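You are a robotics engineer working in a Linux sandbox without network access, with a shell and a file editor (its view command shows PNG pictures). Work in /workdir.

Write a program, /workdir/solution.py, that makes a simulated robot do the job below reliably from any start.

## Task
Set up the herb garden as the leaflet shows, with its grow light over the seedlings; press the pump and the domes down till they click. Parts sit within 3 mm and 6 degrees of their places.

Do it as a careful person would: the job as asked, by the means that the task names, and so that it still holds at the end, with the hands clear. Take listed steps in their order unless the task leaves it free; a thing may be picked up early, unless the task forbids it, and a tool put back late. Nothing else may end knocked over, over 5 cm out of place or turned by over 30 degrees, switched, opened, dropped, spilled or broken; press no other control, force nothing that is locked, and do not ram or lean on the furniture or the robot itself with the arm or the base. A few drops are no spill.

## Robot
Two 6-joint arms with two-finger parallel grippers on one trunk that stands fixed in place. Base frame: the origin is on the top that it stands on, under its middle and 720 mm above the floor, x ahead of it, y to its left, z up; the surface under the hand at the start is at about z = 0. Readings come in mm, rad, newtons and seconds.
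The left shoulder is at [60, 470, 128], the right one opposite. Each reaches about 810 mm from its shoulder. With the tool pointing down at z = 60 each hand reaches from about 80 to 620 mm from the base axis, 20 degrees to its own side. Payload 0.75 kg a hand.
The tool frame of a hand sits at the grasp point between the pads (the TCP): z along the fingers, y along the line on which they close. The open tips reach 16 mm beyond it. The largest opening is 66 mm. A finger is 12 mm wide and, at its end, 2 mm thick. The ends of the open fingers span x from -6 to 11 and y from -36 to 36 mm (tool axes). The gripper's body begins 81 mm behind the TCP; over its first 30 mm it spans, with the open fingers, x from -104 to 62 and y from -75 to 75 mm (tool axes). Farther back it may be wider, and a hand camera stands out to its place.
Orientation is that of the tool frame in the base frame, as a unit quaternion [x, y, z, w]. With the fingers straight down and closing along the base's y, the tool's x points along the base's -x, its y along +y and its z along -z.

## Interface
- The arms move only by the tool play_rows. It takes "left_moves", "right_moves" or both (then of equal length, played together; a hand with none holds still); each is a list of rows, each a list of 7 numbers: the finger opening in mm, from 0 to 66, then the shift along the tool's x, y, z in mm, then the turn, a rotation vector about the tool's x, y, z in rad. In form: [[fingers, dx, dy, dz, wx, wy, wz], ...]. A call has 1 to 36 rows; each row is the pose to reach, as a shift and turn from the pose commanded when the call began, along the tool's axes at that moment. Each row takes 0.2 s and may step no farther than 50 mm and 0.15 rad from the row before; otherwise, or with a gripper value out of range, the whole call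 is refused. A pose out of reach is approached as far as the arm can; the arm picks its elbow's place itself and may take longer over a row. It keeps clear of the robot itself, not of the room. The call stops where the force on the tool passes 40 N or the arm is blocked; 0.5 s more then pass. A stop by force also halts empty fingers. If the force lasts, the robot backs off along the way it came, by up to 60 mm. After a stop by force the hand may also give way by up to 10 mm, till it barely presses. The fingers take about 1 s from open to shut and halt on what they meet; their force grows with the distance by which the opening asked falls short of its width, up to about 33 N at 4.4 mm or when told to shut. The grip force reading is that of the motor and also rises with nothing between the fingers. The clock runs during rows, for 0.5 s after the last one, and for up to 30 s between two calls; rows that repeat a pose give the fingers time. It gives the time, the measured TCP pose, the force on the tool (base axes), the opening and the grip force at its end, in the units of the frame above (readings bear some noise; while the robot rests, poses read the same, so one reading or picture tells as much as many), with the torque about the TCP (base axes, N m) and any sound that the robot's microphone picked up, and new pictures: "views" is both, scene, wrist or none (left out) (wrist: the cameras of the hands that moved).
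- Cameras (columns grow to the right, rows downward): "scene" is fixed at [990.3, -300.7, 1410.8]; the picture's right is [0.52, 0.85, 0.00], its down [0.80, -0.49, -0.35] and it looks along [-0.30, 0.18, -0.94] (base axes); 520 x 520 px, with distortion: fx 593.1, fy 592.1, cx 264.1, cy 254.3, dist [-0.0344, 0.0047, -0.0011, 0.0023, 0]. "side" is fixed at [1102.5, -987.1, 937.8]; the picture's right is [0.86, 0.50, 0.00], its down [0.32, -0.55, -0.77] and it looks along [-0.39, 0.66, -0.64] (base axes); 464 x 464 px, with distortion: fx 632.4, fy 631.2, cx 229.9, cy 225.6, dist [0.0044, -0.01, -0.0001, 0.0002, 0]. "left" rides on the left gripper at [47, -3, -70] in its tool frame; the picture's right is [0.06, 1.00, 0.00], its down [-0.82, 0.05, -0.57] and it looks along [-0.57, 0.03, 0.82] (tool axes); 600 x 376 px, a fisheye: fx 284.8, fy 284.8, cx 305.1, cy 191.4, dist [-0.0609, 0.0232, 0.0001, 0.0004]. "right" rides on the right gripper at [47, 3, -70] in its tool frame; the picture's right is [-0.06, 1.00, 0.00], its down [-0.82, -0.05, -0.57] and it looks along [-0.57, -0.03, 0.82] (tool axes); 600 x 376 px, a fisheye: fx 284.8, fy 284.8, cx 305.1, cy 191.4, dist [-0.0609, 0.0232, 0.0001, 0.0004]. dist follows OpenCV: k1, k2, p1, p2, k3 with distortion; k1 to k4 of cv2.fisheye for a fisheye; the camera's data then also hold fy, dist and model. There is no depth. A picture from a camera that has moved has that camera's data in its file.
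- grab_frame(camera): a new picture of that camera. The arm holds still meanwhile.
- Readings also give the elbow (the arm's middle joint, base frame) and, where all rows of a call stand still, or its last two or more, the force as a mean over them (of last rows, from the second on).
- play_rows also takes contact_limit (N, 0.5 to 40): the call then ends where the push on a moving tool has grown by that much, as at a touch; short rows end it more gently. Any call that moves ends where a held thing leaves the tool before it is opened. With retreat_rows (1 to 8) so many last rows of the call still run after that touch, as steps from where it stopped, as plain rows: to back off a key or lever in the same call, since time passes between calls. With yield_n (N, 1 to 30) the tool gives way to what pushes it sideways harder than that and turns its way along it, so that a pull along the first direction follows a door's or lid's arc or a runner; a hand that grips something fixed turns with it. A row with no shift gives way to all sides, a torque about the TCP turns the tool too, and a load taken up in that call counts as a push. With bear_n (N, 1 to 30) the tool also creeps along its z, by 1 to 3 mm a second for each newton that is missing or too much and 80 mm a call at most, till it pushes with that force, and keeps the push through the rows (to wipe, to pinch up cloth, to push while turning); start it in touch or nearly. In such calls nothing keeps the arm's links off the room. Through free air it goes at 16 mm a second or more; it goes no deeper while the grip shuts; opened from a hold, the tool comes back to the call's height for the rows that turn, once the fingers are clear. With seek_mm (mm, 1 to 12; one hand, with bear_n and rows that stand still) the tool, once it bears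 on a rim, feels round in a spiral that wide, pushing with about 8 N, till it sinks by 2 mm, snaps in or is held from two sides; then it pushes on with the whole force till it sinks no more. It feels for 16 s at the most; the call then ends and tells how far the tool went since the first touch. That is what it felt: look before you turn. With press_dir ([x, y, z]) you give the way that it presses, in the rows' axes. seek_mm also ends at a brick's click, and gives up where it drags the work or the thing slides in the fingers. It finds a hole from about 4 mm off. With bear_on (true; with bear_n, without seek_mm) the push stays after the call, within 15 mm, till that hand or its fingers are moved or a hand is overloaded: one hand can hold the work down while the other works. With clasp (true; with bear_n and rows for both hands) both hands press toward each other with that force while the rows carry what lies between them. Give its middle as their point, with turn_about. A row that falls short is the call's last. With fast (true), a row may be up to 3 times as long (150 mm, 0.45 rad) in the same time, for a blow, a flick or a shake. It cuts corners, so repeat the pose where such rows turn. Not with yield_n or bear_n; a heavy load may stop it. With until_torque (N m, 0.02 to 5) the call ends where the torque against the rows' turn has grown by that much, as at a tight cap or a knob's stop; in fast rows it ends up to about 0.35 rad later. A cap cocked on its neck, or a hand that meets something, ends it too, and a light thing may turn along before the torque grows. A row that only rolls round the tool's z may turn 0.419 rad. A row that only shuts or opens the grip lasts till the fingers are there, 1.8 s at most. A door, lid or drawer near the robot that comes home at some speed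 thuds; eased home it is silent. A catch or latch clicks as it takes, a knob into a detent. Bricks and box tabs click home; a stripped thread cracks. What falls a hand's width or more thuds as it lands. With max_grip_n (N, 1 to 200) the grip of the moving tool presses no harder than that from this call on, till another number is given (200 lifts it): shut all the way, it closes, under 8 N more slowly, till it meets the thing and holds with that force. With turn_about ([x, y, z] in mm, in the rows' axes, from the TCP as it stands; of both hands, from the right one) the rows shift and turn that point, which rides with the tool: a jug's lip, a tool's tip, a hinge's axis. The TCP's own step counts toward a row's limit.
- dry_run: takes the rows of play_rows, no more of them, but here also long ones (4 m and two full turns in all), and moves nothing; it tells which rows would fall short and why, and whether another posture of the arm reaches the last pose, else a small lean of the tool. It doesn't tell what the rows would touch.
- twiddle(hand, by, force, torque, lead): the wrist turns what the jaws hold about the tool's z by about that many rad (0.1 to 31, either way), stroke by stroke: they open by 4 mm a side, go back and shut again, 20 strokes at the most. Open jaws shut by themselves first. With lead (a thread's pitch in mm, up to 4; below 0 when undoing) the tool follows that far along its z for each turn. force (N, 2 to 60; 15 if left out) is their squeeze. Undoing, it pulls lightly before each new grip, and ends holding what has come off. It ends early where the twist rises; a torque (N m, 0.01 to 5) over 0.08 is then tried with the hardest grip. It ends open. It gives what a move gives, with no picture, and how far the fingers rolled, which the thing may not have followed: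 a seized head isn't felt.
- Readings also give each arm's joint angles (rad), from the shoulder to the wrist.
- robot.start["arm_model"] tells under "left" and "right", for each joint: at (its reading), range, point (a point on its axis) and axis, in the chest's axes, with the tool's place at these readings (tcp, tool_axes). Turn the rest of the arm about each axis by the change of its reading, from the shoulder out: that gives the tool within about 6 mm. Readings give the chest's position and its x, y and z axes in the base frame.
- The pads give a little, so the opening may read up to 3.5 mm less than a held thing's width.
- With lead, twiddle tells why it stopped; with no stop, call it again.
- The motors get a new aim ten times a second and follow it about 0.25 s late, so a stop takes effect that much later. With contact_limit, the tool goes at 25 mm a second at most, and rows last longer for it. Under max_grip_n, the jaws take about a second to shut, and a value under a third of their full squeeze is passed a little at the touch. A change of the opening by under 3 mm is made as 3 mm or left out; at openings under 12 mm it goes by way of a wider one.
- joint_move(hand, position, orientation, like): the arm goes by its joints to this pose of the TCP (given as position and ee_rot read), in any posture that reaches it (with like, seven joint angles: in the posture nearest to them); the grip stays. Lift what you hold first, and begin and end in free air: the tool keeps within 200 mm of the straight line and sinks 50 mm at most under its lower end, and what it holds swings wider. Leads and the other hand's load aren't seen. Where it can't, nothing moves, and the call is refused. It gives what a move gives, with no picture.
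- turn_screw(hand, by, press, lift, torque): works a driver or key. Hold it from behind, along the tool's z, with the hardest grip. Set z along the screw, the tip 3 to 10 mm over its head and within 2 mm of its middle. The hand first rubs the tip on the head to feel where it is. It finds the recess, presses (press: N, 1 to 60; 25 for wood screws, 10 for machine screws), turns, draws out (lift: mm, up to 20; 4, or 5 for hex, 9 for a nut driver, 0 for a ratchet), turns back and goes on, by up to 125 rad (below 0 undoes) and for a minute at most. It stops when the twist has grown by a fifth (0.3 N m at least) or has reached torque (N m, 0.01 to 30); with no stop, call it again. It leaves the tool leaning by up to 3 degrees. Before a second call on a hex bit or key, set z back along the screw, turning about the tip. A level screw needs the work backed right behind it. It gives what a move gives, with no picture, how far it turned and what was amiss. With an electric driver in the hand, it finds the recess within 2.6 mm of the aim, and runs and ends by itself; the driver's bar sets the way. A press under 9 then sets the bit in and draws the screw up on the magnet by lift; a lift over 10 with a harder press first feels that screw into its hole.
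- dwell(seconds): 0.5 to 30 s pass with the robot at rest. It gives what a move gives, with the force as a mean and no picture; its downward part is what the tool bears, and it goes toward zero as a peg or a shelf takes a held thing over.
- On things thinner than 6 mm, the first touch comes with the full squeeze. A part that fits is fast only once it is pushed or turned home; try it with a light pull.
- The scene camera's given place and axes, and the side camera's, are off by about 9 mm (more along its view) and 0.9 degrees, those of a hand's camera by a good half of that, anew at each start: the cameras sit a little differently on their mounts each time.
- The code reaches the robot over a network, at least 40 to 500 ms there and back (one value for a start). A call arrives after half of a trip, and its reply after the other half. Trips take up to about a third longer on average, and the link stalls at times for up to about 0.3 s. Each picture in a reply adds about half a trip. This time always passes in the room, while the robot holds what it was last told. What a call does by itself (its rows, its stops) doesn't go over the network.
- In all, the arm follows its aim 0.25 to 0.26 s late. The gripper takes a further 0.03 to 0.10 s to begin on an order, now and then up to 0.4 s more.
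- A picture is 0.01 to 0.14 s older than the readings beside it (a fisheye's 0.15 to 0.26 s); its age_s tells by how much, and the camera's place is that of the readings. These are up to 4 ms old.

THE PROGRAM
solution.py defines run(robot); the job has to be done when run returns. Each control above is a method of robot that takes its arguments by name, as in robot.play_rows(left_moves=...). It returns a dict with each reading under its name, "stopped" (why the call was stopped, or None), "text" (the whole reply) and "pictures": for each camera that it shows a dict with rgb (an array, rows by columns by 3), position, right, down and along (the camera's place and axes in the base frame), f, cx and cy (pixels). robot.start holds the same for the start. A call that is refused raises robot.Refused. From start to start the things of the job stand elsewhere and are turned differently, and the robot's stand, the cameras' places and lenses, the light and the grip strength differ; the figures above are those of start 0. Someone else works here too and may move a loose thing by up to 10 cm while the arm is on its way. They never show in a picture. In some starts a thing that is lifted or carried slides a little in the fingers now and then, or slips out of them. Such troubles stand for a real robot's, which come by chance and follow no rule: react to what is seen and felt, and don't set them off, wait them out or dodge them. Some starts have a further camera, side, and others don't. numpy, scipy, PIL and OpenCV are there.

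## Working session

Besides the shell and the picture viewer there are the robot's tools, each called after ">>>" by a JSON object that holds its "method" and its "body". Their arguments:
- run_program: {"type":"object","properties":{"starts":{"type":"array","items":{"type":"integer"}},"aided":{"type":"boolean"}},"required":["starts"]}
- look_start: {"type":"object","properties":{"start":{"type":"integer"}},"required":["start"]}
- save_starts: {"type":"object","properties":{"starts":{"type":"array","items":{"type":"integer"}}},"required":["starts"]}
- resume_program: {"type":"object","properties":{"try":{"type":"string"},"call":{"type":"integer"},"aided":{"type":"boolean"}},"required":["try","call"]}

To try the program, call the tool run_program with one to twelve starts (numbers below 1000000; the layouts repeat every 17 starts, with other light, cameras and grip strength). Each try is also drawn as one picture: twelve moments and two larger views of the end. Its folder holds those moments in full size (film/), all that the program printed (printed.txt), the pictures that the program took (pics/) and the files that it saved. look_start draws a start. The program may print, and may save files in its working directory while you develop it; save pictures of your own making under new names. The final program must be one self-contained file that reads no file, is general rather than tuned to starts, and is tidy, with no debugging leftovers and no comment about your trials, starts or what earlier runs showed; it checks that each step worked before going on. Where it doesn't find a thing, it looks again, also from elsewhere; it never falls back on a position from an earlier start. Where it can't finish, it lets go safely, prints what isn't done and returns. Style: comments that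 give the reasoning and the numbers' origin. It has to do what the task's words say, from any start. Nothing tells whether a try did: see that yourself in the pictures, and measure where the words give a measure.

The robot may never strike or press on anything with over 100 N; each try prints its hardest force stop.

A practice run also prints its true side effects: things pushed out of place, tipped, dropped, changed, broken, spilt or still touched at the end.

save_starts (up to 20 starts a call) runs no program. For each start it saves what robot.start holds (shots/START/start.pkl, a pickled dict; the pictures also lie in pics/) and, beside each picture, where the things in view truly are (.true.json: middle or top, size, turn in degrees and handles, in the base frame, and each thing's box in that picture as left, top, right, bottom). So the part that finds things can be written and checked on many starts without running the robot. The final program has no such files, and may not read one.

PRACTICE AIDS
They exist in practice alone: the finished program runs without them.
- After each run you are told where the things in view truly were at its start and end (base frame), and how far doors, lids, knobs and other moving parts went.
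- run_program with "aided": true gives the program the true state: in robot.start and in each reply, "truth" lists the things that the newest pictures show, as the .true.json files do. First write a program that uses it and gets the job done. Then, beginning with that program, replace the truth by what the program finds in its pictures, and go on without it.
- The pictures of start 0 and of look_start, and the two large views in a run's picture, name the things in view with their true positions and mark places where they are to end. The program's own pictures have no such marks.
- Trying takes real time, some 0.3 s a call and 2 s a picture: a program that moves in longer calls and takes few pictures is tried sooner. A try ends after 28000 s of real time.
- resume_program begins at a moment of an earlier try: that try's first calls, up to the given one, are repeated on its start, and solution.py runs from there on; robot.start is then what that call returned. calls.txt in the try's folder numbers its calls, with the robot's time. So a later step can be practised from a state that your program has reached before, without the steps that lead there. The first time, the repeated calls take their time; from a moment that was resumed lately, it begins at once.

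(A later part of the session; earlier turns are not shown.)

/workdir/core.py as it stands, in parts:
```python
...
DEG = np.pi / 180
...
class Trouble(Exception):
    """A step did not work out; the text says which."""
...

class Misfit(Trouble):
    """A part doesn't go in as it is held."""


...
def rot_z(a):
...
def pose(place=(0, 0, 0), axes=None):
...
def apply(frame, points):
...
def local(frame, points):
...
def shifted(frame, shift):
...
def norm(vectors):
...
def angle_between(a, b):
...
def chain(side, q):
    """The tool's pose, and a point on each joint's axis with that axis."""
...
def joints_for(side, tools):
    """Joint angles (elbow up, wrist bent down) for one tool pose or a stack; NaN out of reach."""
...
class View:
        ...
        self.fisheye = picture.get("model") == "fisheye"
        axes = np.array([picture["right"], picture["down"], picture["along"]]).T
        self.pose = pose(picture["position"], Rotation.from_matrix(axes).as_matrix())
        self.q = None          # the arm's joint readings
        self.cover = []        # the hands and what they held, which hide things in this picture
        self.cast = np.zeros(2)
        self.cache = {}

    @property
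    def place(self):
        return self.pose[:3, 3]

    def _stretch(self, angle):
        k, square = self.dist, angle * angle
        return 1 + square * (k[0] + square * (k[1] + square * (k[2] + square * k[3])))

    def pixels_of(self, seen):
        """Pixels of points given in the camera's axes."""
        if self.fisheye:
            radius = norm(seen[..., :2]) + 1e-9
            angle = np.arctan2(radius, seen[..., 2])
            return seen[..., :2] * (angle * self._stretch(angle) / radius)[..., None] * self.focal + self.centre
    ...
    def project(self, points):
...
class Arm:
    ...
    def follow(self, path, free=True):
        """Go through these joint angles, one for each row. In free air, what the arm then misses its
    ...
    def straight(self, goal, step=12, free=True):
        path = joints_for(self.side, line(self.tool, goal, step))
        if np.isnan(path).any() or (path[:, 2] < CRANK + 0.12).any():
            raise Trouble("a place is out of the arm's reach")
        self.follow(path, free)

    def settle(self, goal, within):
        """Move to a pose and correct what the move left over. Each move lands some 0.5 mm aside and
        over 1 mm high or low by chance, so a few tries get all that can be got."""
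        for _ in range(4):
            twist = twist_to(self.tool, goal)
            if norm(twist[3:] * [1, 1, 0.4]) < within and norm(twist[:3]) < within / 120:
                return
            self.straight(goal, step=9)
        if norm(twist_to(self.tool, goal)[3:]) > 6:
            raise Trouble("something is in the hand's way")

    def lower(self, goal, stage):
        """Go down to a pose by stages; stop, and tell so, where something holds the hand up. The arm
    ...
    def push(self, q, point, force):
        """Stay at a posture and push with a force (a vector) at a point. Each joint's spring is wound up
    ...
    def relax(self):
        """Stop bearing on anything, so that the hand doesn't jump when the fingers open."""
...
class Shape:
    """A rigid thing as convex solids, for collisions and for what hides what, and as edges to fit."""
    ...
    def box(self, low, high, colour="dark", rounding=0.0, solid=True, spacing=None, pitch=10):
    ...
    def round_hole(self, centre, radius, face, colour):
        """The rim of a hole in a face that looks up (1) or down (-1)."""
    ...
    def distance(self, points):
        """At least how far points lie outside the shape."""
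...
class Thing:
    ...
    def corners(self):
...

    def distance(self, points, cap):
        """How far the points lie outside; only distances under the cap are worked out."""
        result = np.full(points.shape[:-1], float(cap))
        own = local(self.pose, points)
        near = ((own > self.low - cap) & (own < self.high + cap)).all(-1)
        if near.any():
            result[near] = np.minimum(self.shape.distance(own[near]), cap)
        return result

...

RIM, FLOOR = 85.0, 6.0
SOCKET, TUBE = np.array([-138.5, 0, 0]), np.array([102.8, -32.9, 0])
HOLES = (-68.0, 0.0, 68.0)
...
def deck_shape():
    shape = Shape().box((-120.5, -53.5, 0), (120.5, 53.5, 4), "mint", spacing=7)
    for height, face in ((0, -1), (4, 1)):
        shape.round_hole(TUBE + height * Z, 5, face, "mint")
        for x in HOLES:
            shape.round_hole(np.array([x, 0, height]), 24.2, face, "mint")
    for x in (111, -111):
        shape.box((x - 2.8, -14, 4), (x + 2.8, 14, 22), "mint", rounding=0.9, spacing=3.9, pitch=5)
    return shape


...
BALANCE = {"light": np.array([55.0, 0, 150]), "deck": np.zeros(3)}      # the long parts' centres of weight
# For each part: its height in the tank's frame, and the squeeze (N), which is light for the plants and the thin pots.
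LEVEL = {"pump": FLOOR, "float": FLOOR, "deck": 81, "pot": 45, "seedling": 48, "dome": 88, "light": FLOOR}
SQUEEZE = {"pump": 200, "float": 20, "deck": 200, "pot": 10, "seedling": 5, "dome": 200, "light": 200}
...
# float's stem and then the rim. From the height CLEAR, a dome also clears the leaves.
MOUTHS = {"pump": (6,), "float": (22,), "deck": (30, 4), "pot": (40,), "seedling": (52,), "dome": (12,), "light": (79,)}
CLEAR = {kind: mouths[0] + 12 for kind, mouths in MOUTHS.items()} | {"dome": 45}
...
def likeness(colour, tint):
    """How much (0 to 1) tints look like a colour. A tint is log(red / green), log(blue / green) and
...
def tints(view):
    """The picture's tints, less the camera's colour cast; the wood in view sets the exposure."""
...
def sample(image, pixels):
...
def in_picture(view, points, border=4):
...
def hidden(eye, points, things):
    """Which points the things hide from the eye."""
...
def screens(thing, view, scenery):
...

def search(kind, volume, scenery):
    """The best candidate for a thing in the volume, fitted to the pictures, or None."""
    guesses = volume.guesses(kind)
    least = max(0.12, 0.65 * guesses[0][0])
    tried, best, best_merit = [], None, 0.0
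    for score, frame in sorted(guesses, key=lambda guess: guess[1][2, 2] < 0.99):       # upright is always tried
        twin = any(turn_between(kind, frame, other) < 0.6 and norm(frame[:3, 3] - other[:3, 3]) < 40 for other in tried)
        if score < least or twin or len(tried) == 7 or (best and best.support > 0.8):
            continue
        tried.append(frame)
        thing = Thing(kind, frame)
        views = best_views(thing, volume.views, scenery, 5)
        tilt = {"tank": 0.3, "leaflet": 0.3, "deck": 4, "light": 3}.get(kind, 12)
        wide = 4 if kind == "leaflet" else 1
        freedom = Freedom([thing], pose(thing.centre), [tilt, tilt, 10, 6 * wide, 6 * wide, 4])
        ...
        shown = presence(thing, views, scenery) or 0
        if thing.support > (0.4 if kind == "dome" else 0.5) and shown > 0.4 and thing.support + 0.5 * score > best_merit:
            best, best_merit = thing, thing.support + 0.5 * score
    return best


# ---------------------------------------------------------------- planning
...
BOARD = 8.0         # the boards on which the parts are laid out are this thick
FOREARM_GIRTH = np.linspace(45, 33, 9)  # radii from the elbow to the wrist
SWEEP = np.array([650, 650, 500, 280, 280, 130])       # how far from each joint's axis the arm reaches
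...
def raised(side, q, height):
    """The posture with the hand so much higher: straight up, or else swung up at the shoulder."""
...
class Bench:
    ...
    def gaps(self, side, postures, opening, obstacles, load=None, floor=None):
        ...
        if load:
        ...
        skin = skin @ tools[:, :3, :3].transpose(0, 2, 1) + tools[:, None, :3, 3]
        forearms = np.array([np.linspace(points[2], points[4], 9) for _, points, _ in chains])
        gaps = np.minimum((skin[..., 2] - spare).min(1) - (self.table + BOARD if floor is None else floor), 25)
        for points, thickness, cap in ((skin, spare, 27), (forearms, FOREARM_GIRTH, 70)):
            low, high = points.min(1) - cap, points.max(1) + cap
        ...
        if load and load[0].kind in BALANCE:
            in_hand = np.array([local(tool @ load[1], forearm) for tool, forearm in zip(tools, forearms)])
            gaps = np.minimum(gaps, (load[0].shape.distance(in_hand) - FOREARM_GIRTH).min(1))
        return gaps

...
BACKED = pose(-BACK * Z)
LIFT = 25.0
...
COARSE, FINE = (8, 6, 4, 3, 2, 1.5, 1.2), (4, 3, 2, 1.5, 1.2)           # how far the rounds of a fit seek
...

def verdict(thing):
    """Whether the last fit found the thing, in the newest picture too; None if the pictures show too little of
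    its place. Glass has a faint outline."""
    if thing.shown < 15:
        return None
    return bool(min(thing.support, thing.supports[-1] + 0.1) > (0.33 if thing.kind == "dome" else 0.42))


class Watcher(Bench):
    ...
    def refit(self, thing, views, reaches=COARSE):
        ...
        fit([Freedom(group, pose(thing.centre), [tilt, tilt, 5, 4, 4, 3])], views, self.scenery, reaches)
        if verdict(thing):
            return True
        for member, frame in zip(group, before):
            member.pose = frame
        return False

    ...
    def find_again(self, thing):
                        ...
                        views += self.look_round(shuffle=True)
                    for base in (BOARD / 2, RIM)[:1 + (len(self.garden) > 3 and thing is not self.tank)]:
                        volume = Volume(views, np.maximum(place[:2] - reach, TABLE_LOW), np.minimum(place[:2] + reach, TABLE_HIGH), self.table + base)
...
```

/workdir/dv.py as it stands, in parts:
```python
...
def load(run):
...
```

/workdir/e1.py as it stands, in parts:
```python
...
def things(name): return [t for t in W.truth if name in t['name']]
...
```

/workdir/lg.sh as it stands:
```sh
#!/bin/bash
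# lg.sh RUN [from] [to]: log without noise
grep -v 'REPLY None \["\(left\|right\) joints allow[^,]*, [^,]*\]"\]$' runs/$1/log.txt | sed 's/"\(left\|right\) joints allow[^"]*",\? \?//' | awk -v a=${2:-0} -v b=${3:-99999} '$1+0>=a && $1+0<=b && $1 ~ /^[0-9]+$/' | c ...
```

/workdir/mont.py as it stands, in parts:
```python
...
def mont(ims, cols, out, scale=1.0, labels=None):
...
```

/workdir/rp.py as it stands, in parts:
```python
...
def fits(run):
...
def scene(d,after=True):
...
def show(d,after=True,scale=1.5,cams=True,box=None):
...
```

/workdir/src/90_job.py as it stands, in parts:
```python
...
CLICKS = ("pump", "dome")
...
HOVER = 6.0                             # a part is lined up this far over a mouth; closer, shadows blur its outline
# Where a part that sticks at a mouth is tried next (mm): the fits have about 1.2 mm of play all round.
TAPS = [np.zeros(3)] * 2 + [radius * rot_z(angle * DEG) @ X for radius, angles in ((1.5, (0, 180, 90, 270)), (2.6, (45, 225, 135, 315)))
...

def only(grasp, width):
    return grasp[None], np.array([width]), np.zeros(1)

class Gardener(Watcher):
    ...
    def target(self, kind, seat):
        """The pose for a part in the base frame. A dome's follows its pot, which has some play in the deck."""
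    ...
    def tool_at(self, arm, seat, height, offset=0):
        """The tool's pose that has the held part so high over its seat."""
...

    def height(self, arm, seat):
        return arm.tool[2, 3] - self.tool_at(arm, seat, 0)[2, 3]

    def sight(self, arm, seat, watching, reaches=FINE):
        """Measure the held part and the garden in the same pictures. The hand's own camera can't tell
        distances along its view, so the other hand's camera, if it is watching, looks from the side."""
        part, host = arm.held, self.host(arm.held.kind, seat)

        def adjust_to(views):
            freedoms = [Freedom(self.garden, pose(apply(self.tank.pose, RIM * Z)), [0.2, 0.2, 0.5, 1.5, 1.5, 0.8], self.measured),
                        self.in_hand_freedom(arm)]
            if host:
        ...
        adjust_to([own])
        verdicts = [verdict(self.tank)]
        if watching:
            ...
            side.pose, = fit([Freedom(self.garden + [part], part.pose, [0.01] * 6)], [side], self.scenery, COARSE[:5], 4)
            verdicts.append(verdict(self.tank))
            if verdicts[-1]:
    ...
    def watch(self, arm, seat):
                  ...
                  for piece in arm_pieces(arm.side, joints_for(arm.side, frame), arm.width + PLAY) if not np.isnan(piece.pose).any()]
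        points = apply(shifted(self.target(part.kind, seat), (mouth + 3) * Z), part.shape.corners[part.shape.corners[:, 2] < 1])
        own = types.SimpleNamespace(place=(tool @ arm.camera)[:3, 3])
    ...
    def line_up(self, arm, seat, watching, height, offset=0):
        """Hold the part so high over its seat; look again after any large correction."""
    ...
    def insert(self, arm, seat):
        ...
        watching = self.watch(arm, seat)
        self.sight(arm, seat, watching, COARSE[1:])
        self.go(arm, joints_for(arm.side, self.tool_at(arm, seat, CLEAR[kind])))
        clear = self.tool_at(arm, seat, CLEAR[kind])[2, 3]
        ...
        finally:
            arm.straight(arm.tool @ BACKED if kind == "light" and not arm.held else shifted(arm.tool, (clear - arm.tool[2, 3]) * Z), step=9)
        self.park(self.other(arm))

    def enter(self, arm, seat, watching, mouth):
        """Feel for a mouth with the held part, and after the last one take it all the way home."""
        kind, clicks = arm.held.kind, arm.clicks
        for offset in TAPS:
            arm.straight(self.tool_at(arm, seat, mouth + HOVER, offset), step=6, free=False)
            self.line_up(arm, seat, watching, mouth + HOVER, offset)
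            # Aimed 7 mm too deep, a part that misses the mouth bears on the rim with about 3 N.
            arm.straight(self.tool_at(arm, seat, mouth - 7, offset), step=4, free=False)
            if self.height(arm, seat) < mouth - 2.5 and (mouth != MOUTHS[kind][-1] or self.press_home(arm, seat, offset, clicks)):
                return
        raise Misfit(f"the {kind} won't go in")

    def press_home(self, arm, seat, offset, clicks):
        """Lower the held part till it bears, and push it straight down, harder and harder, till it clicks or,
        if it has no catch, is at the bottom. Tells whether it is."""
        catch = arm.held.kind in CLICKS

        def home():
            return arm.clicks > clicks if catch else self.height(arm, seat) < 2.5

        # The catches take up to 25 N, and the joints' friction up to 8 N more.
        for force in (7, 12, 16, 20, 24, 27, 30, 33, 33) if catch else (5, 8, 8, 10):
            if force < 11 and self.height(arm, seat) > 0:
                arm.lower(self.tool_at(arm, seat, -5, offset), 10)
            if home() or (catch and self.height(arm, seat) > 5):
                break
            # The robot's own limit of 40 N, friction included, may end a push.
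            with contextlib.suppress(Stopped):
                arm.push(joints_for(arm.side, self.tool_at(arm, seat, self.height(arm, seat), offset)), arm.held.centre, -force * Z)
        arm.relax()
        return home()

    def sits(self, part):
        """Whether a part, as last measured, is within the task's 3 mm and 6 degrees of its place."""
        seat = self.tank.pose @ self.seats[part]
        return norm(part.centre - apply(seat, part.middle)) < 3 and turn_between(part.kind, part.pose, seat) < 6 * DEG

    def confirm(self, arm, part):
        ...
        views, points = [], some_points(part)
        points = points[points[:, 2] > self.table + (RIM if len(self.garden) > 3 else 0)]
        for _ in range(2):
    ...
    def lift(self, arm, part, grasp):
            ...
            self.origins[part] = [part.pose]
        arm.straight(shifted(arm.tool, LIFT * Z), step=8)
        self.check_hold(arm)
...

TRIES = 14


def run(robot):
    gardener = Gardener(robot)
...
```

View /workdir/start0/pics/000_side.png

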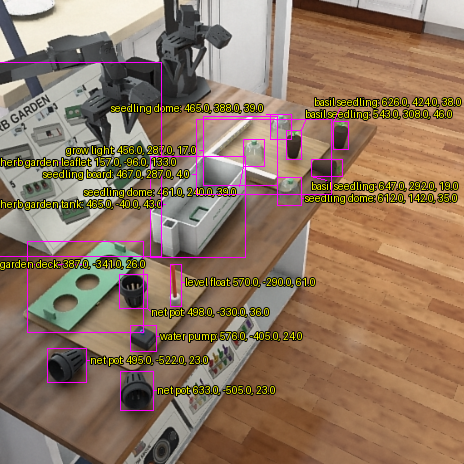

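```bash
cd /workdir && W=170 ./lg.sh 011_start5 100 135; cat > /tmp/a.py <<'E'
from rp import *
F=fits('011_start5')
for n,d in F.items():
    if 250<=d['calls']<=275:
        V,S,FR=scene(d)
        print(n,d['calls'],[(v.n,v.name) for v in V])
        v=V[0]
        if v.name=='right':
            C=pickle.load(open('runs/011_start5/cp3.pkl','rb')) if 0 else None
            lf=[t for t in S if t.kind=='leaflet'][0]
            tool=v.cover[0].pose; q=joints_for('right',tool); _,P,A=chain('right',q)
            fa=np.linspace(P[2],P[4],9)
            print(' q',(q/DEG).round(),'elbow',P[2].round(),'wrist',P[4].round(),'gap',(lf.distance(fa,200)-FOREARM_GIRTH).round(), 'upper',lf.distance(np.linspace(P[0],P[2],7),200).round())
            print(' leaflet',lf.corners.round().tolist())
E
./py /tmp/a.py; ls runs/011_start5/film
```

```text
 101  237 =plan [L [[ -1.8  -3.1 103.6] 7.70] None]
 101  237 lift L float[346.6  58.8  53.6] [[ -1.8  -3.1 103.6] 7.70]
 106  249  fit#5 [104, 106] tank 0.91[1.  0.9] d[0.1 0.4 0.3] r[ 0.1 -0.2  0. ]
 111  260   fit#6 [109, 111] float 0.92[0.9 1. ] d[ 1.5 -4.5  0.2] r[ 0.3 -0.5 -0. ]
 114  269   fit#7 [109, 111, 114] float 0.93[0.9 1.  0.9] d[ 0.  -0.5 -0.1] r[ 0.2 -0.5  0. ]
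 118  276  =grip opening 6.9 lean 7 camup 0.1 at [ 0.  0. 94.]
 120  278  fit#8 [120] float 0.86[1.] d[ 0.1 -0.1 -0.3] r[-0.3 -0.3 -0. ]
 120  278 insert L [102.8 -32.9   6. ]
 122  289  =watch True
 123  289   fit#9 [123] tank 0.89[0.9] d[ 0.   0.9 -0.2] r[ 0.  -0.  -0.1] | float 0.82[0.9] d[ 0.2 -1.2 -1.5] r[-1.1 -0.  -0.1]
 124  289   fit#10 [124] tank 0.86[0.9] d[ 0. -0.  0.] r[-0. -0. -0.]
 124  289   fit#11 [123, 124] tank 0.89[0.9 0.9] d[-0.   0.  -0.1] r[-0.  0.  0.] | float 0.87[0.9 1. ] d[-0.  -0.2  0.9] r[ 0.1 -0.1  0. ]
 124  289  =sight off [ 0.1  8.6 99.7] tilt [ 6.5  2.6 -0.3] w 6.9 slip [ 0.3 -1.8 -0.9]
 126  294   fit#12 [126] tank 0.86[0.9] d[ 0.7 -0.1  0.3] r[ 0. -0.  0.] | float 0.78[0.9] d[-0.   0.2 -1.1] r[-0.1  0.1 -0. ]
 127  294   fit#13 [127] tank 0.88[0.9] d[-0. -0. -0.] r[ 0. -0. -0.]
 127  294   fit#14 [126, 127] tank 0.88[0.9 0.9] d[-0.  -0.  -0.1] r[-0. -0. -0.] | float 0.86[0.9 0.9] d[-0.  -0.1  0.6] r[0.1 0.1 0. ]
 127  294  =sight off [-0.8 -0.7 32.5] tilt [-0.1 -0.1  0.4] w 6.9 slip [ 0.1 -1.7 -1.5]
 128  296  enter L [102.8 -32.9   6. ] True 22
 130  298    fit#15 [130] tank 0.81[0.9] d[-0.7  0.3  0.4] r[0. 0. 0.] | float 0.75[0.9] d[ 0.   0.1 -0.6] r[-0.1 -0.1 -0. ]
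 131  298    fit#16 [131] tank 0.87[0.9] d[-0. -0. -0.] r[ 0.  0. -0.]
 131  298    fit#17 [130, 131] tank 0.87[0.9 0.9] d[-0. -0. -0.] r[-0. -0. -0.] | float 0.87[0.9 1. ] d[ 0.  -0.   0.1] r[ 0. -0.  0.]
 131  298   =sight off [-0.2  0.4 27.6] tilt [ 0.2 -0.  -0.2] w 6.9 slip [ 0.2 -1.7 -2. ]
 132  300   tap [ 0.1 -0.4  0.7]
 135  305    =lower True [ 0.1 -1.2  3.5]
45 250 [(250, 'left')]
46 257 [(257, 'right')]
 q [  58.   47.   43.  -28.   79. -107.] elbow [ 197. -250.  290.] wrist [356.   5. 293.] gap [ 14.   4.  27.  49.  71.  94. 116. 138. 161.] upper [200. 200. 194. 160. 126.  93.  59.]
 leaflet [[315.0, -175.0, 5.0], [263.0, 242.0, 6.0], [171.0, -194.0, 270.0], [118.0, 223.0, 271.0], [171.0, -193.0, 5.0], [118.0, 224.0, 6.0]]
47 258 [(258, 'left')]
48 273 [(271, 'right'), (273, 'right')]
 q [  59.   34.   56.  -18.   56. -118.] elbow [ 172. -285.  345.] wrist [327. -29. 348.] gap [ 46.  18.  26.  48.  70.  92. 114. 136. 158.] upper [200. 200. 200. 176. 148. 119.  91.]
 leaflet [[315.0, -175.0, 5.0], [263.0, 242.0, 6.0], [171.0, -194.0, 270.0], [118.0, 223.0, 271.0], [171.0, -193.0, 5.0], [118.0, 224.0, 6.0]]
00_0s.png
01_24s.png
02_55s.png
03_93s.png
04_121s.png
05_159s.png
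06_208s.png
07_265s.png
08_339s.png
09_448s.png
10_555s.png
11_662s.png
```

```bash
cd /workdir && for s in 0 10; do n=$(grep -n "step 3" runs/011_start$s/log.txt | cut -d: -f1); sed -n "$n,\$p" runs/011_start$s/log.txt | grep -v "fit#" | head -34 | cut -c1-150; echo; done
```

```text
 176  349 ######## step 3 deck cpu 16
 176  349 =plan [R [[-111.     2.5   23. ] 5.60] None]
 176  349 lift R deck[ 394.4 -341.9   28. ] [[-111.     2.5   23. ] 5.60]
 187  373  =grip opening 5.2 lean 0 camup -0.0 at [-111.    0.   13.]
 189  375 insert R [ 0.  0. 81.]
 192  387  =watch True
 194  387  =sight off [-0.2 -0.6 48.6] tilt [-0.2 -0.  -0.3] w 5.2 slip [ 0.4 -0.1 -1.1]
 197  389  =sight off [-0.1  0.1 42. ] tilt [-0.1 -0.   0. ] w 5.2 slip [ 0.4 -0.1 -1.1]
 198  391  enter R [ 0.  0. 81.] True 30
 201  392   =sight off [ 0.4 -0.5 35.3] tilt [-0.1 -0.   0. ] w 5.2 slip [ 0.5 -0.1 -1.2]
 202  395   tap [1.2 0.9 1.4]
 202  395  enter R [ 0.  0. 81.] True 4
 205  397   =sight off [ 1.8 -0.8 20.6] tilt [-0.5 -4.4 -0. ] w 5.5 slip [0.4 0.4 6.9]
 208  402   tap [-0.3  1.8  0.4]
 209  403   =press_home True h -2.2
 217  419 =sits False off [ 2.8 -0.2 11.5] tilt [-0.4 -8.6  0.3] TRUE [1. 0.] z[76.0, 136.0] t9
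 221  428 =sits False off [ 2.6 -1.5 13.1] tilt [-0.  -8.9 -0.4] TRUE [ 1. -0.] z[76.0, 136.0] t9
 221  428 recover deck[471.8 -26.9 108.7] False
 221  428 =plan [L [[111.    1.1  23.3] 5.60] None]
 221  428 lift L deck[471.8 -26.9 108.7] [[111.    1.1  23.3] 5.60]
 238  465  =grip opening 5.0 lean 24 camup -0.4 at [111.  -0.  13.]
 240  467 insert L [ 0.  0. 81.]
 242  473  =watch True
 244  473  =sight off [ 1.7 -1.4 33.7] tilt [-0.1 -1.7  1. ] w 5.0 slip [ 0.8  0.8 -1.1]
 247  475   !! sight Trouble('the tank has moved')
 248  477  !! insert Trouble('the tank has moved')
 248  477 recover deck[470.7 -30.  136.1] False
 248  477 insert L [ 0.  0. 81.]
 256  503  =watch True
 258  503  =sight off [-0.3  3.2 39. ] tilt [ 5.4 -0.7  0.3] w 5.0 slip [-2.9  0.4 -6.8]
 261  505  =sight off [-0.1 -2.2 28.7] tilt [ 0.7 -0.6 -0.1] w 5.0 slip [-2.7  0.3 -7. ]
 263  508  enter L [ 0.  0. 81.] True 30
 266  510   =sight off [ 2.3 -1.6 37.2] tilt [ 0.  -0.3  0.8] w 5.0 slip [-2.2  0.5 -7.2]
 268  514   tap [ 2.  -1.   5.9]

 217  409 ######## step 3 deck cpu 19
 217  409 =plan [R [[-111.     0.1   23.3] 5.60] [[500.5 -13.4 329.6] [[111.   -0.1  23.3] 5.60]]]
 217  409 lift R deck[ 345.2 -262.9   24.3] [[-111.     0.1   23.3] 5.60]
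 232  437  =grip opening 5.0 lean 17 camup -0.3 at [-111.    0.   13.]
 234  439 hand_over R [500.5 -13.4 329.6] [111.   -0.1  23.3] 5.60
 251  474  =grip opening 5.3 lean 88 camup -0.0 at [111.  -0.  13.]
 255  482 insert L [ 0.  0. 81.]
 257  491  =watch True
 259  491  =sight off [ 0.8 -1.5 43.8] tilt [-0.3 -0.8 -0.3] w 5.0 slip [0.5 0.5 0.5]
 262  493  =sight off [ 0.7 -1.2 39.3] tilt [-0.2 -0.4 -0. ] w 5.0 slip [0.7 0.5 0.3]
 263  495  enter L [ 0.  0. 81.] True 30
 266  496   =sight off [ 0.3  0.6 35.6] tilt [ 0.3  0.  -0.1] w 5.0 slip [0.3 0.5 0.3]
 267  498   tap [-0.7  1.3  0.4]
 267  498  enter L [ 0.  0. 81.] True 4
 270  500    !! sight Trouble('the tank has moved')
 270  500   !! enter Trouble('the tank has moved')
 271  502  !! insert Trouble('the tank has moved')
 271  502 recover deck[512.5  86.8 134.4] False
 271  502 insert L [ 0.  0. 81.]
 278  519  =watch True
 280  519  =sight off [-0.7 -0.5 44.9] tilt [ 0.5  0.2 -0.1] w 5.3 slip [ 0.5  0.5 -0.3]
 283  520  =sight off [-0.6 -0.8 40.3] tilt [0.3 0.2 0.2] w 5.3 slip [ 0.4  0.5 -0.1]
 285  523  enter L [ 0.  0. 81.] True 30
 288  525   =sight off [ 0.  -0.8 36.3] tilt [ 0.1 -0.2  0.5] w 5.3 slip [ 0.7  0.6 -0.3]
 293  532   tap [ 0.1 -0.1  1.2]
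 293  532  enter L [ 0.  0. 81.] True 4
 296  533   =sight off [-1.  -0.6 13.6] tilt [-0.1  0.2 -0. ] w 5.3 slip [ 0.8  0.5 -0.4]
 298  537   tap [0.4 0.2 1. ]
 299  538   =press_home True h -2.0
 307  553 =sits False off [ 1.2 -0.2 -5.3] tilt [ 0.1 -0.2  0.3] TRUE [ 2. -0.] z[76.0, 98.0] t0
 311  561 =sits False off [ 1.2 -0.3 -5.6] tilt [-0.  -0.1  0.3] TRUE [ 2. -0.] z[76.0, 98.0] t0
 311  561 recover deck[510.6  87.3  86.7] True
 311  561 =plan [L [[111.   -2.5  26.5] 5.60] None]
 311  561 lift L deck[510.6  87.3  86.7] [[111.   -2.5  26.5] 5.60]
```

```bash
cd /workdir && grep -n "^ 2\(69\|70\) " runs/011_start10/log.txt | cut -c1-200; grep -n "^ 24[67] " runs/011_start0/log.txt | cut -c1-200; cat mont.py; cat > /tmp/a.py <<'E'
from rp import *
ims=[]
for run,cs in (('011_start10',(269,270)),('011_start0',(246,247))):
    F=fits(run)
    for n,d in F.items():
        if d['calls'] in cs: ims+=show(d,True,1.2)
cv2.imwrite('view/a.png',np.vstack([np.hstack(ims[:2]),np.hstack(ims[2:4])]))
E
./py /tmp/a.py
```

```text
128: 269  500    fit#52 [269] tank 0.58[1.] d[-0.2  1.2  0.1] r[0. 0. 0.] | deck 0.81[0.9] d[ 0.7 -0.  -0.5] r[-0.  -0.4  0.2]
129: 270  500    fit#53 [270] tank 0.38[0.6] d[-0.  0. -0.] r[ 0.  0. -0.]
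130: 270  500    !! sight Trouble('the tank has moved')
131: 270  500   !! enter Trouble('the tank has moved')
126: 246  475   fit#50 [246] tank 0.00[1.] d[1.1 1.6 0.2] r[-0.1  0.   0.6] | deck 0.85[0.9] d[-0.5 -0.1  0.3] r[-0.5  0.3 -0.5]
127: 247  475   fit#51 [247] tank 0.39[0.5] d[-0. -0.  0.] r[-0.  0. -0.]
128: 247  475   !! sight Trouble('the tank has moved')
import sys, cv2, numpy as np, os
def mont(ims, cols, out, scale=1.0, labels=None):
    ims=[cv2.resize(i,None,fx=scale,fy=scale,interpolation=cv2.INTER_CUBIC) if scale!=1 else i.copy() for i in ims]
    h=max(i.shape[0] for i in ims); w=max(i.shape[1] for i in ims)
    rows=(len(ims)+cols-1)//cols
    M=np.zeros((rows*h,cols*w,3),np.uint8)
    for k,i in enumerate(ims):
        i=np.ascontiguousarray(i)
        if labels: cv2.putText(i,str(labels[k]),(4,18),0,0.6,(0,255,255),2)
        M[k//cols*h:k//cols*h+i.shape[0],k%cols*w:k%cols*w+i.shape[1]]=i
    cv2.imwrite(out,M)
if __name__=='__main__':
    out,cols,scale=sys.argv[1],int(sys.argv[2]),float(sys.argv[3])
    mont([cv2.imread(f) for f in sys.argv[4:]],cols,out,scale,[os.path.basename(f)[:-4] for f in sys.argv[4:]])
```

View /workdir/view/a.png

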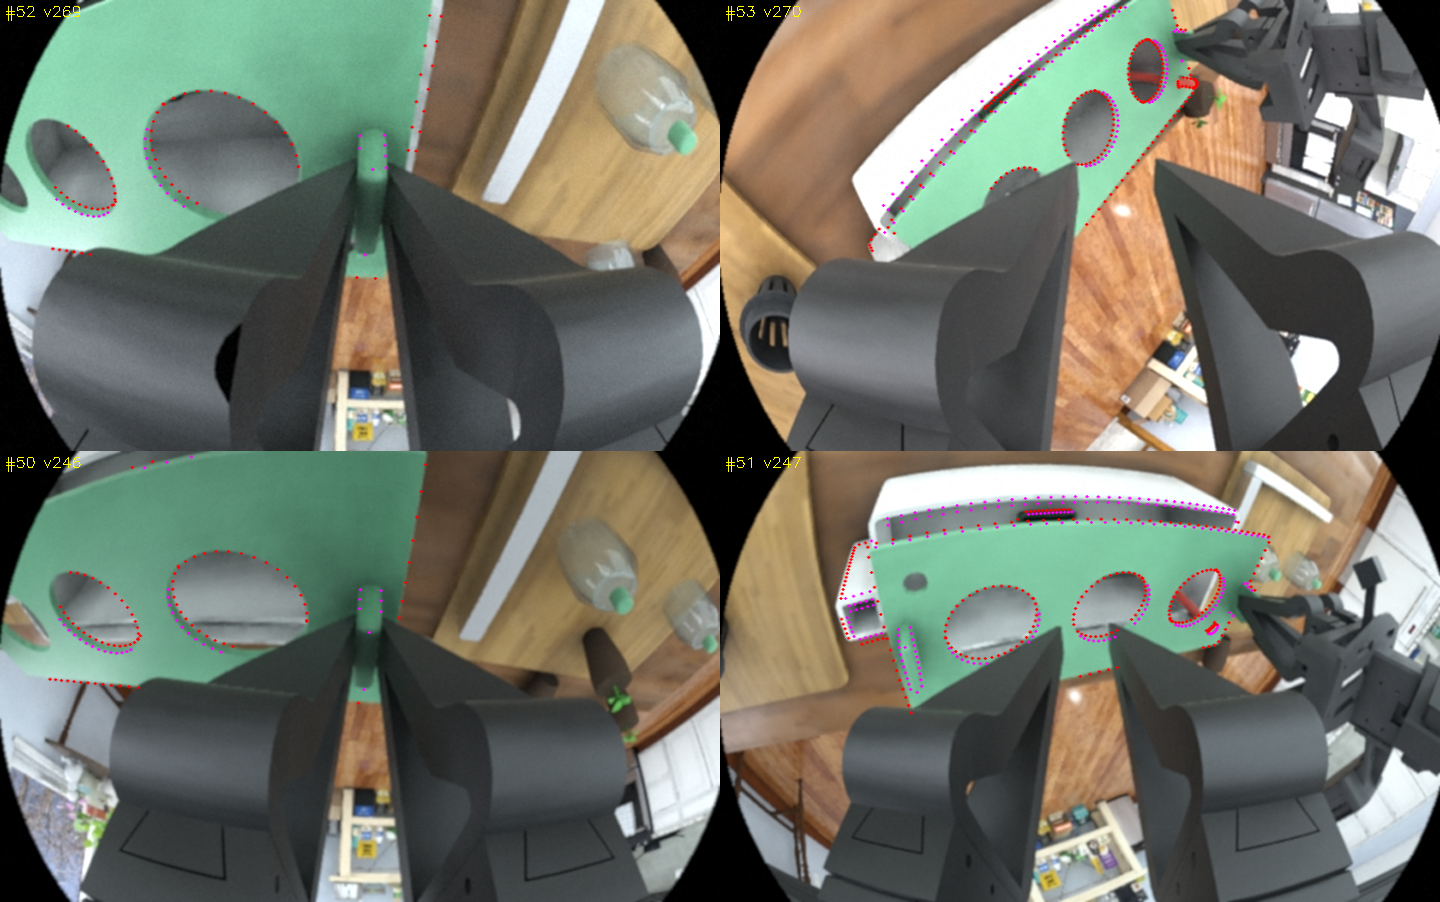

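```bash
cd /workdir && cp -r src /tmp/src_v2 && python3 - <<'E'
import re
def sub(f,a,b,n=1):
    s=open('src/'+f).read(); assert s.count(a)>=1,(f,a); open('src/'+f,'w').write(s.replace(a,b) if n==0 else s.replace(a,b,n))
# parts
sub('55_parts.py','''    shape = Shape().box((-120.5, -53.5, 0), (120.5, 53.5, 4), "mint", spacing=7)
    for height, face in ((0, -1), (4, 1)):
        shape.round_hole(TUBE + height * Z, 5, face, "mint")
        for x in HOLES:
            shape.round_hole(np.array([x, 0, height]), 24.2, face, "mint")
    for x in (111, -111):
        shape.box((x - 2.8, -14, 4), (x + 2.8, 14, 22), "mint", rounding=0.9, spacing=3.9, pitch=5)''',
'''    shape = Shape().box((-120.3, -53.3, 0), (120.3, 53.3, 3.7), "mint", spacing=7)
    for height, face in ((0, -1), (3.7, 1)):
        shape.round_hole(TUBE + height * Z, 5.6, face, "mint")
        for x in HOLES:
            shape.round_hole(np.array([x, 0, height]), 24.4, face, "mint")
    for x in (111, -111):
        shape.box((x - 2.9, -13.5, 3.7), (x + 2.9, 13.5, 21.8), "mint", rounding=0.9, spacing=3.9, pitch=5)''')
sub('55_parts.py','RIM, FLOOR = 85.0, 6.0','RIM, FLOOR, DECK_TOP = 85.0, 6.0, 80.0')
sub('55_parts.py','"deck": 81, "pot": 45, "seedling": 48, "dome": 88','"deck": 76, "pot": 40, "seedling": 43, "dome": 83')
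sub('55_parts.py','"deck": (30, 4)','"deck": (35, 9)')
sub('50_shapes.py','''    def distance(self, points, cap):''','''    @property
    def foot(self):
        """The corners of its underside, in its own frame."""
        return self.shape.corners[self.shape.corners[:, 2] < 1]

    def distance(self, points, cap):''')
# search
sub('65_search.py','''def search(kind, volume, scenery):''','''def set_way_round(deck, views, scenery):
    """A deck is the same either way round but for its small hole; turn it to where the pictures show that."""
    angles = np.arange(12) * np.pi / 6
    ring = np.c_[np.cos(angles), np.sin(angles), 0 * angles]
    spots = np.vstack([TUBE + 1.5 * ring + 2 * Z, TUBE + 10 * ring + 4 * Z])
    frames, contrasts = (deck.pose, deck.pose @ pose(axes=rot_z(np.pi))), np.zeros(2)
    for (k, frame), view in itertools.product(enumerate(frames), views):
        points = apply(frame, spots)
        if in_picture(view, points).all() and not hidden(view.place, points, screens(deck, view, scenery)).any():
            mint = likeness("mint", sample(tints(view), view.project(points)[None])[0])
            contrasts[k] += np.median(mint[12:]) - mint[:12].mean()
    if contrasts[1] > contrasts[0] + 0.2:
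        deck.pose = frames[1]


def search(kind, volume, scenery):''')
sub('65_search.py','''            best, best_merit = thing, thing.support + 0.5 * score
''','''            best, best_merit = thing, thing.support + 0.5 * score
    if best and kind == "deck":
        set_way_round(best, volume.views, scenery)
''')
sub('80_survey.py','''        if verdict(thing):
            return True
        for member''','''        if verdict(thing):
            if thing.kind == "deck":
                set_way_round(thing, views, self.scenery)
            return True
        for member''')
sub('80_survey.py','''def verdict(thing):
    """Whether the last fit found the thing, in the newest picture too; None if the pictures show too little of
    its place. Glass has a faint outline."""
    if thing.shown < 15:
        return None
    return bool(min(thing.support, thing.supports[-1] + 0.1) > (0.33 if thing.kind == "dome" else 0.42))''',
'''def verdict(thing, least=0.42):
    """Whether the last fit found the thing, in the newest picture too; None if the pictures show too little of
    its place. Glass has a faint outline."""
    if thing.shown < 15:
        return None
    return bool(min(thing.support, thing.supports[-1] + 0.1) > least * (0.8 if thing.kind == "dome" else 1))''')
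sub('80_survey.py','for base in (BOARD / 2, RIM)','for base in (BOARD / 2, DECK_TOP)')
# planning
sub('70_planning.py','FOREARM_GIRTH = np.linspace(45, 33, 9)  # radii from the elbow to the wrist',
'''# The arm's radii, from the upper arm's middle to the elbow with its two motors, and on to the wrist.
GIRTH = np.r_[np.linspace(52, 60, 4), np.linspace(58, 38, 12)]''')
sub('70_planning.py','''forearms = np.array([np.linspace(points[2], points[4], 9) for _, points, _ in chains])''',
'''bones = np.array([np.vstack([np.linspace((points[0] + points[2]) / 2, points[2], 4), np.linspace(points[2], points[4], 13)[1:]])
                          for _, points, _ in chains])''')
sub('70_planning.py','(forearms, FOREARM_GIRTH, 70)','(bones, GIRTH, 85)')
sub('70_planning.py','''in_hand = np.array([local(tool @ load[1], forearm) for tool, forearm in zip(tools, forearms)])
            gaps = np.minimum(gaps, (load[0].shape.distance(in_hand) - FOREARM_GIRTH).min(1))''',
'''in_hand = np.array([local(tool @ load[1], bone) for tool, bone in zip(tools, bones)])
            gaps = np.minimum(gaps, (load[0].shape.distance(in_hand) - GIRTH).min(1))''')
E
cat > /tmp/a.py <<'E'
from rp import *
import core
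for s in (0,2,5,9,16,10):
    F=fits('011_start%d'%s); k=0
    for n,d in F.items():
        if len(d['freedoms'])==1 and d['things'][d['freedoms'][0][0][0]][0]=='deck' and len(d['views'])>=2:
            V,S,FR=scene(d); t=FR[0].things[0]; p=t.pose
            import io,contextlib
            set_way_round(t,V,S); f=t.pose is not p; p=t.pose
            t.pose=p@pose(axes=rot_z(np.pi)); q=t.pose; set_way_round(t,V,S)
            print(s,n,'flipped',f,'and back from the wrong way',t.pose is not q); k+=1
            if k==2: break
E
python3 build.py && ./py /tmp/a.py; grep -c "=push" runs/011_start*/log.txt; for s in 0 2 5 9 16 10; do sed -n '/step 1/,/step 2/p' runs/011_start$s/log.txt | grep -c "=push"; done
```

```text
0 30 flipped True and back from the wrong way True
0 31 flipped True and back from the wrong way True
2 41 flipped True and back from the wrong way True
2 42 flipped True and back from the wrong way True
5 37 flipped True and back from the wrong way True
5 38 flipped True and back from the wrong way True
9 28 flipped True and back from the wrong way True
9 29 flipped True and back from the wrong way True
16 28 flipped False and back from the wrong way True
16 29 flipped False and back from the wrong way True
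10 36 flipped False and back from the wrong way False
10 37 flipped False and back from the wrong way False
runs/011_start0/log.txt:5
runs/011_start10/log.txt:7
runs/011_start16/log.txt:4
runs/011_start2/log.txt:5
runs/011_start5/log.txt:5
runs/011_start9/log.txt:6
0
0
0
1
0
0
```

```bash
cd /workdir && cat > /tmp/a.py <<'E'
from rp import *
F=fits('011_start10'); ims=show(F[37],True,1.0)
mont(ims,3,'view/a.png')
E
./py /tmp/a.py; sed -n '/step 1/,/step 2/p' runs/011_start9/log.txt | grep -B4 -A4 "=push" | cut -c1-160
```

```text
 105  235    fit#13 [104, 105] tank 0.63[1.  0.7] d[-0.1  0.1 -0. ] r[-0.  0.  0.] | float 0.82[0.9 1. ] d[ 0.  -0.  -0.1] r[-0. -0.  0.]
 105  235   =sight off [ 0.3 -0.6 26.4] tilt [-0.  -0.1 -0. ] w 6.4 slip [-0.  -0.1  0.2]
 106  237   tap [-0.7 -1.1 -2.1]
 108  240    =lower False [0.1 0.5 7.8]
 109  242    =push -5.0 [492.4  80.3 110.7] F[-10.2, -14.5, -2.5]
 110  243    =lower True [-1.5 -0.   3.1]
 111  244   =press_home True h -1.5
 119  261 fit#14 [117, 119] tank 0.85[0.9 0.9] d[-0.5 -0.4  0.1] r[-0. -0. -0.] | float 0.89[0.9 0.9] d[-1.3 -0.1 -1. ] r[-0.1 -0.2 -0. ]
 119  261 =sits True off [-0.6 -0.5 -1.1] tilt [ 0.1 -0.1  0. ] TRUE [104. -32.] z[6.0, 111.0] t0
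```

View /workdir/view/a.png

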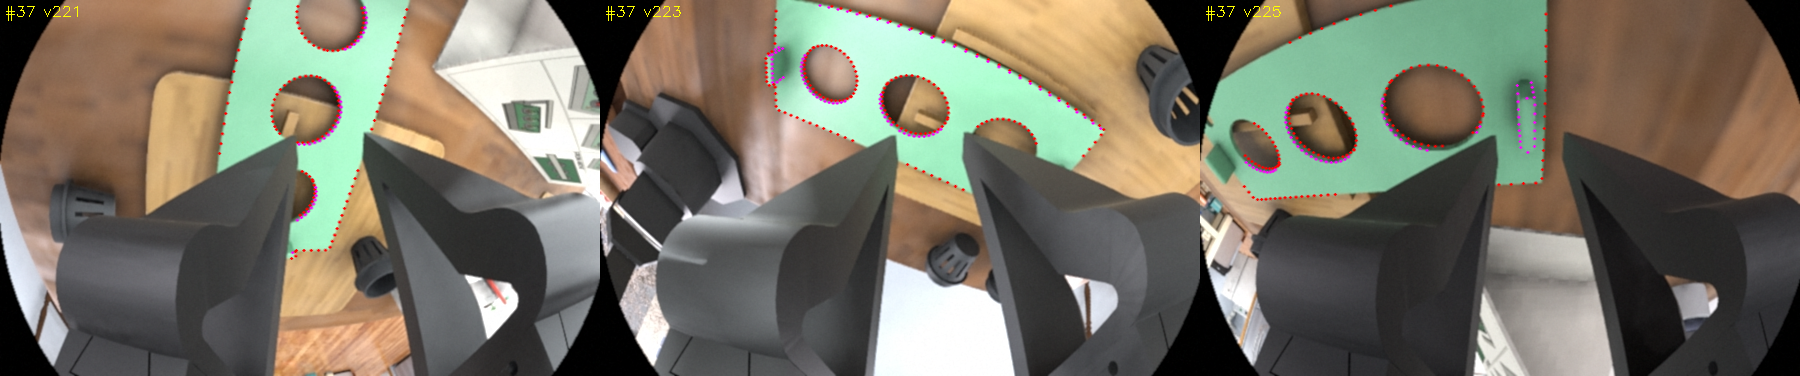

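```bash
cd /workdir && cat > ed.py <<'E'
def sub(f,a,b,n=1):
    import glob
    f=glob.glob('/workdir/src/%s*'%f)[0] if not f.startswith('/') else f
    s=open(f).read(); assert s.count(a)>=1,(f,a); open(f,'w').write(s.replace(a,b) if n==0 else s.replace(a,b,n))
def between(f,a,b,new):
    import glob
    f=glob.glob('/workdir/src/%s*'%f)[0] if not f.startswith('/') else f
    s=open(f).read(); i=s.index(a); j=s.index(b,i) if b else len(s); open(f,'w').write(s[:i]+new+s[j:])
E
python3 - <<'E'
from ed import *
between('65','    frames, contrasts =','def search','''    frames, votes = (deck.pose, deck.pose @ pose(axes=rot_z(np.pi))), np.zeros(2)
    for (k, frame), view in itertools.product(enumerate(frames), views):
        points = apply(frame, spots)
        sight = view.place - points[0]
        if (angle_between(sight, frame[:3, 2]) < 1 and in_picture(view, points).all()
                and not hidden(view.place, points, screens(deck, view, scenery)).any()):
            mint = likeness("mint", sample(tints(view), view.project(points)[None])[0])
            votes[k] += np.median(mint[12:]) * (0.6 - mint[:12].mean()) * min(220 / norm(sight), 1) ** 2
    if votes[1] > votes[0] + 0.15:
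        deck.pose = frames[1]


''')
# job
between('90','# Where a part that sticks','def only','''# Where a part that sticks at a mouth is tried next (mm): the fits have about a millimetre of play all round.
TAPS = [np.zeros(3)] * 3 + [radius * rot_z(angle * DEG) @ X for radius, angles in ((1.2, (0, 180, 90, 270)), (2.4, (45, 225, 135, 315)))
                            for angle in angles]
TRIES = 14                              # steps and retries for one part


''')
between('90','    def height(self','    def sight','''    def height(self, arm, seat):
        """How high the held part's foot is over its seat, at its highest corner."""
        return local(self.target(arm.held.kind, seat), apply(arm.held.pose, arm.held.foot))[:, 2].max()

    def reached(self, arm, seat, watching):
        """The height after a touch. A long part turns in the fingers rather than hold the hand up, so it is looked at."""
        if arm.held.kind in BALANCE:
            self.sight(arm, seat, watching, COARSE[1:])
        return self.height(arm, seat)

''')
sub('90','def sight(self, arm, seat, watching, reaches=FINE):','def sight(self, arm, seat, watching, reaches=FINE, least=0.2):')
sub('90','verdicts = [verdict(self.tank)]','verdicts = [verdict(self.tank, least)]')
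sub('90','verdicts.append(verdict(self.tank))','verdicts.append(verdict(self.tank, least))')
sub('90','self.sight(arm, seat, watching, COARSE[1:])\n        self.go','self.sight(arm, seat, watching, COARSE[1:], 0.35)\n        self.go')
sub('90','part.shape.corners[part.shape.corners[:, 2] < 1])','part.foot)')
between('90','    def enter(self','    def sits','''    def enter(self, arm, seat, watching, mouth):
        """Feel for a mouth with the held part, and after the last one take it all the way home."""
        kind, clicks = arm.held.kind, arm.clicks
        # Aimed so much too deep, a part that misses the mouth bears on the rim with about 3 N.
        depth = 5 if kind == "deck" else 7
        for offset in TAPS:
            arm.straight(self.tool_at(arm, seat, mouth + HOVER, offset), step=6, free=False)
            self.line_up(arm, seat, watching, mouth + HOVER, offset)
            arm.straight(self.tool_at(arm, seat, mouth - depth, offset), step=4, free=False)
            if self.reached(arm, seat, watching) < mouth - 2 and (mouth != MOUTHS[kind][-1] or self.press_home(arm, seat, watching, offset, clicks)):
                return
        raise Misfit(f"the {kind} won't go in")

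    def press_home(self, arm, seat, watching, offset, clicks):
        """Lower the held part till it bears, and push it straight down, harder and harder, till it clicks or,
        if it has no catch, is at the bottom. Tells whether it is."""
        kind = arm.held.kind

        def home():
            return arm.clicks > clicks if kind in CLICKS else self.reached(arm, seat, watching) < 3

        # The catches take up to 25 N, and the joints' friction up to 8 N more.
        for force in (7, 12, 16, 20, 24, 27, 30, 33, 33) if kind in CLICKS else (5, 8, 8):
            if force < 11 and self.height(arm, seat) > 0:
                arm.lower(self.tool_at(arm, seat, -4, offset), 10)
            done = home()
            if done or kind == "deck" or (kind in CLICKS and self.height(arm, seat) > 6):
                break
            # The robot's own limit of 40 N, friction included, may end a push.
            with contextlib.suppress(Stopped):
                arm.push(arm.q, apply(arm.held.pose, np.zeros(3)), -force * Z)
        else:
            done = home()
        arm.relax()
        return done

''')
sub('90','''            arm.straight(arm.tool @ BACKED if kind == "light" and not arm.held else shifted(arm.tool, (clear - arm.tool[2, 3]) * Z), step=9)
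''','''            if kind == "light" and not arm.held:        # its bar is over the fingers
                arm.straight(arm.tool @ BACKED, step=9)
            else:
                arm.rise(clear - arm.tool[2, 3])
''')
sub('90','(RIM if len(self.garden) > 3 else 0)','(DECK_TOP if len(self.garden) > 4 else 0)')
sub('90','''TRIES = 14


def run''','''def run''')
sub('40','''    def settle(self''','''    def rise(self, height):
        """Go up; straight, as far as the arm reaches."""
        try:
            self.straight(shifted(self.tool, height * Z), step=9)
        except Unreachable:
            self.follow(np.linspace(self.q, raised(self.side, self.q, height), int(abs(height) / 9) + 2)[1:])

    def settle(self''')
sub('40','''raise Trouble("a place is out of the arm's reach")''','''raise Unreachable("a place is out of the arm's reach")''')
sub('10','''class Misfit(Trouble):''','''class Unreachable(Trouble):
    """A pose is beyond the arm."""


class Misfit(Trouble):''')
sub('90','arm.straight(shifted(arm.tool, LIFT * Z), step=8)','arm.rise(LIFT)')
E
grep -n "arm.push" src/90*; git diff --stat 2>/dev/null | tail -1; diff /tmp/src_v2/90_job.py src/90_job.py | grep -n "push"
```

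```text
273:                arm.push(arm.q, apply(arm.held.pose, np.zeros(3)), -force * Z)
81:<                 arm.push(joints_for(arm.side, self.tool_at(arm, seat, self.height(arm, seat), offset)), arm.held.centre, -force * Z)
83:>                 arm.push(arm.q, apply(arm.held.pose, np.zeros(3)), -force * Z)
```

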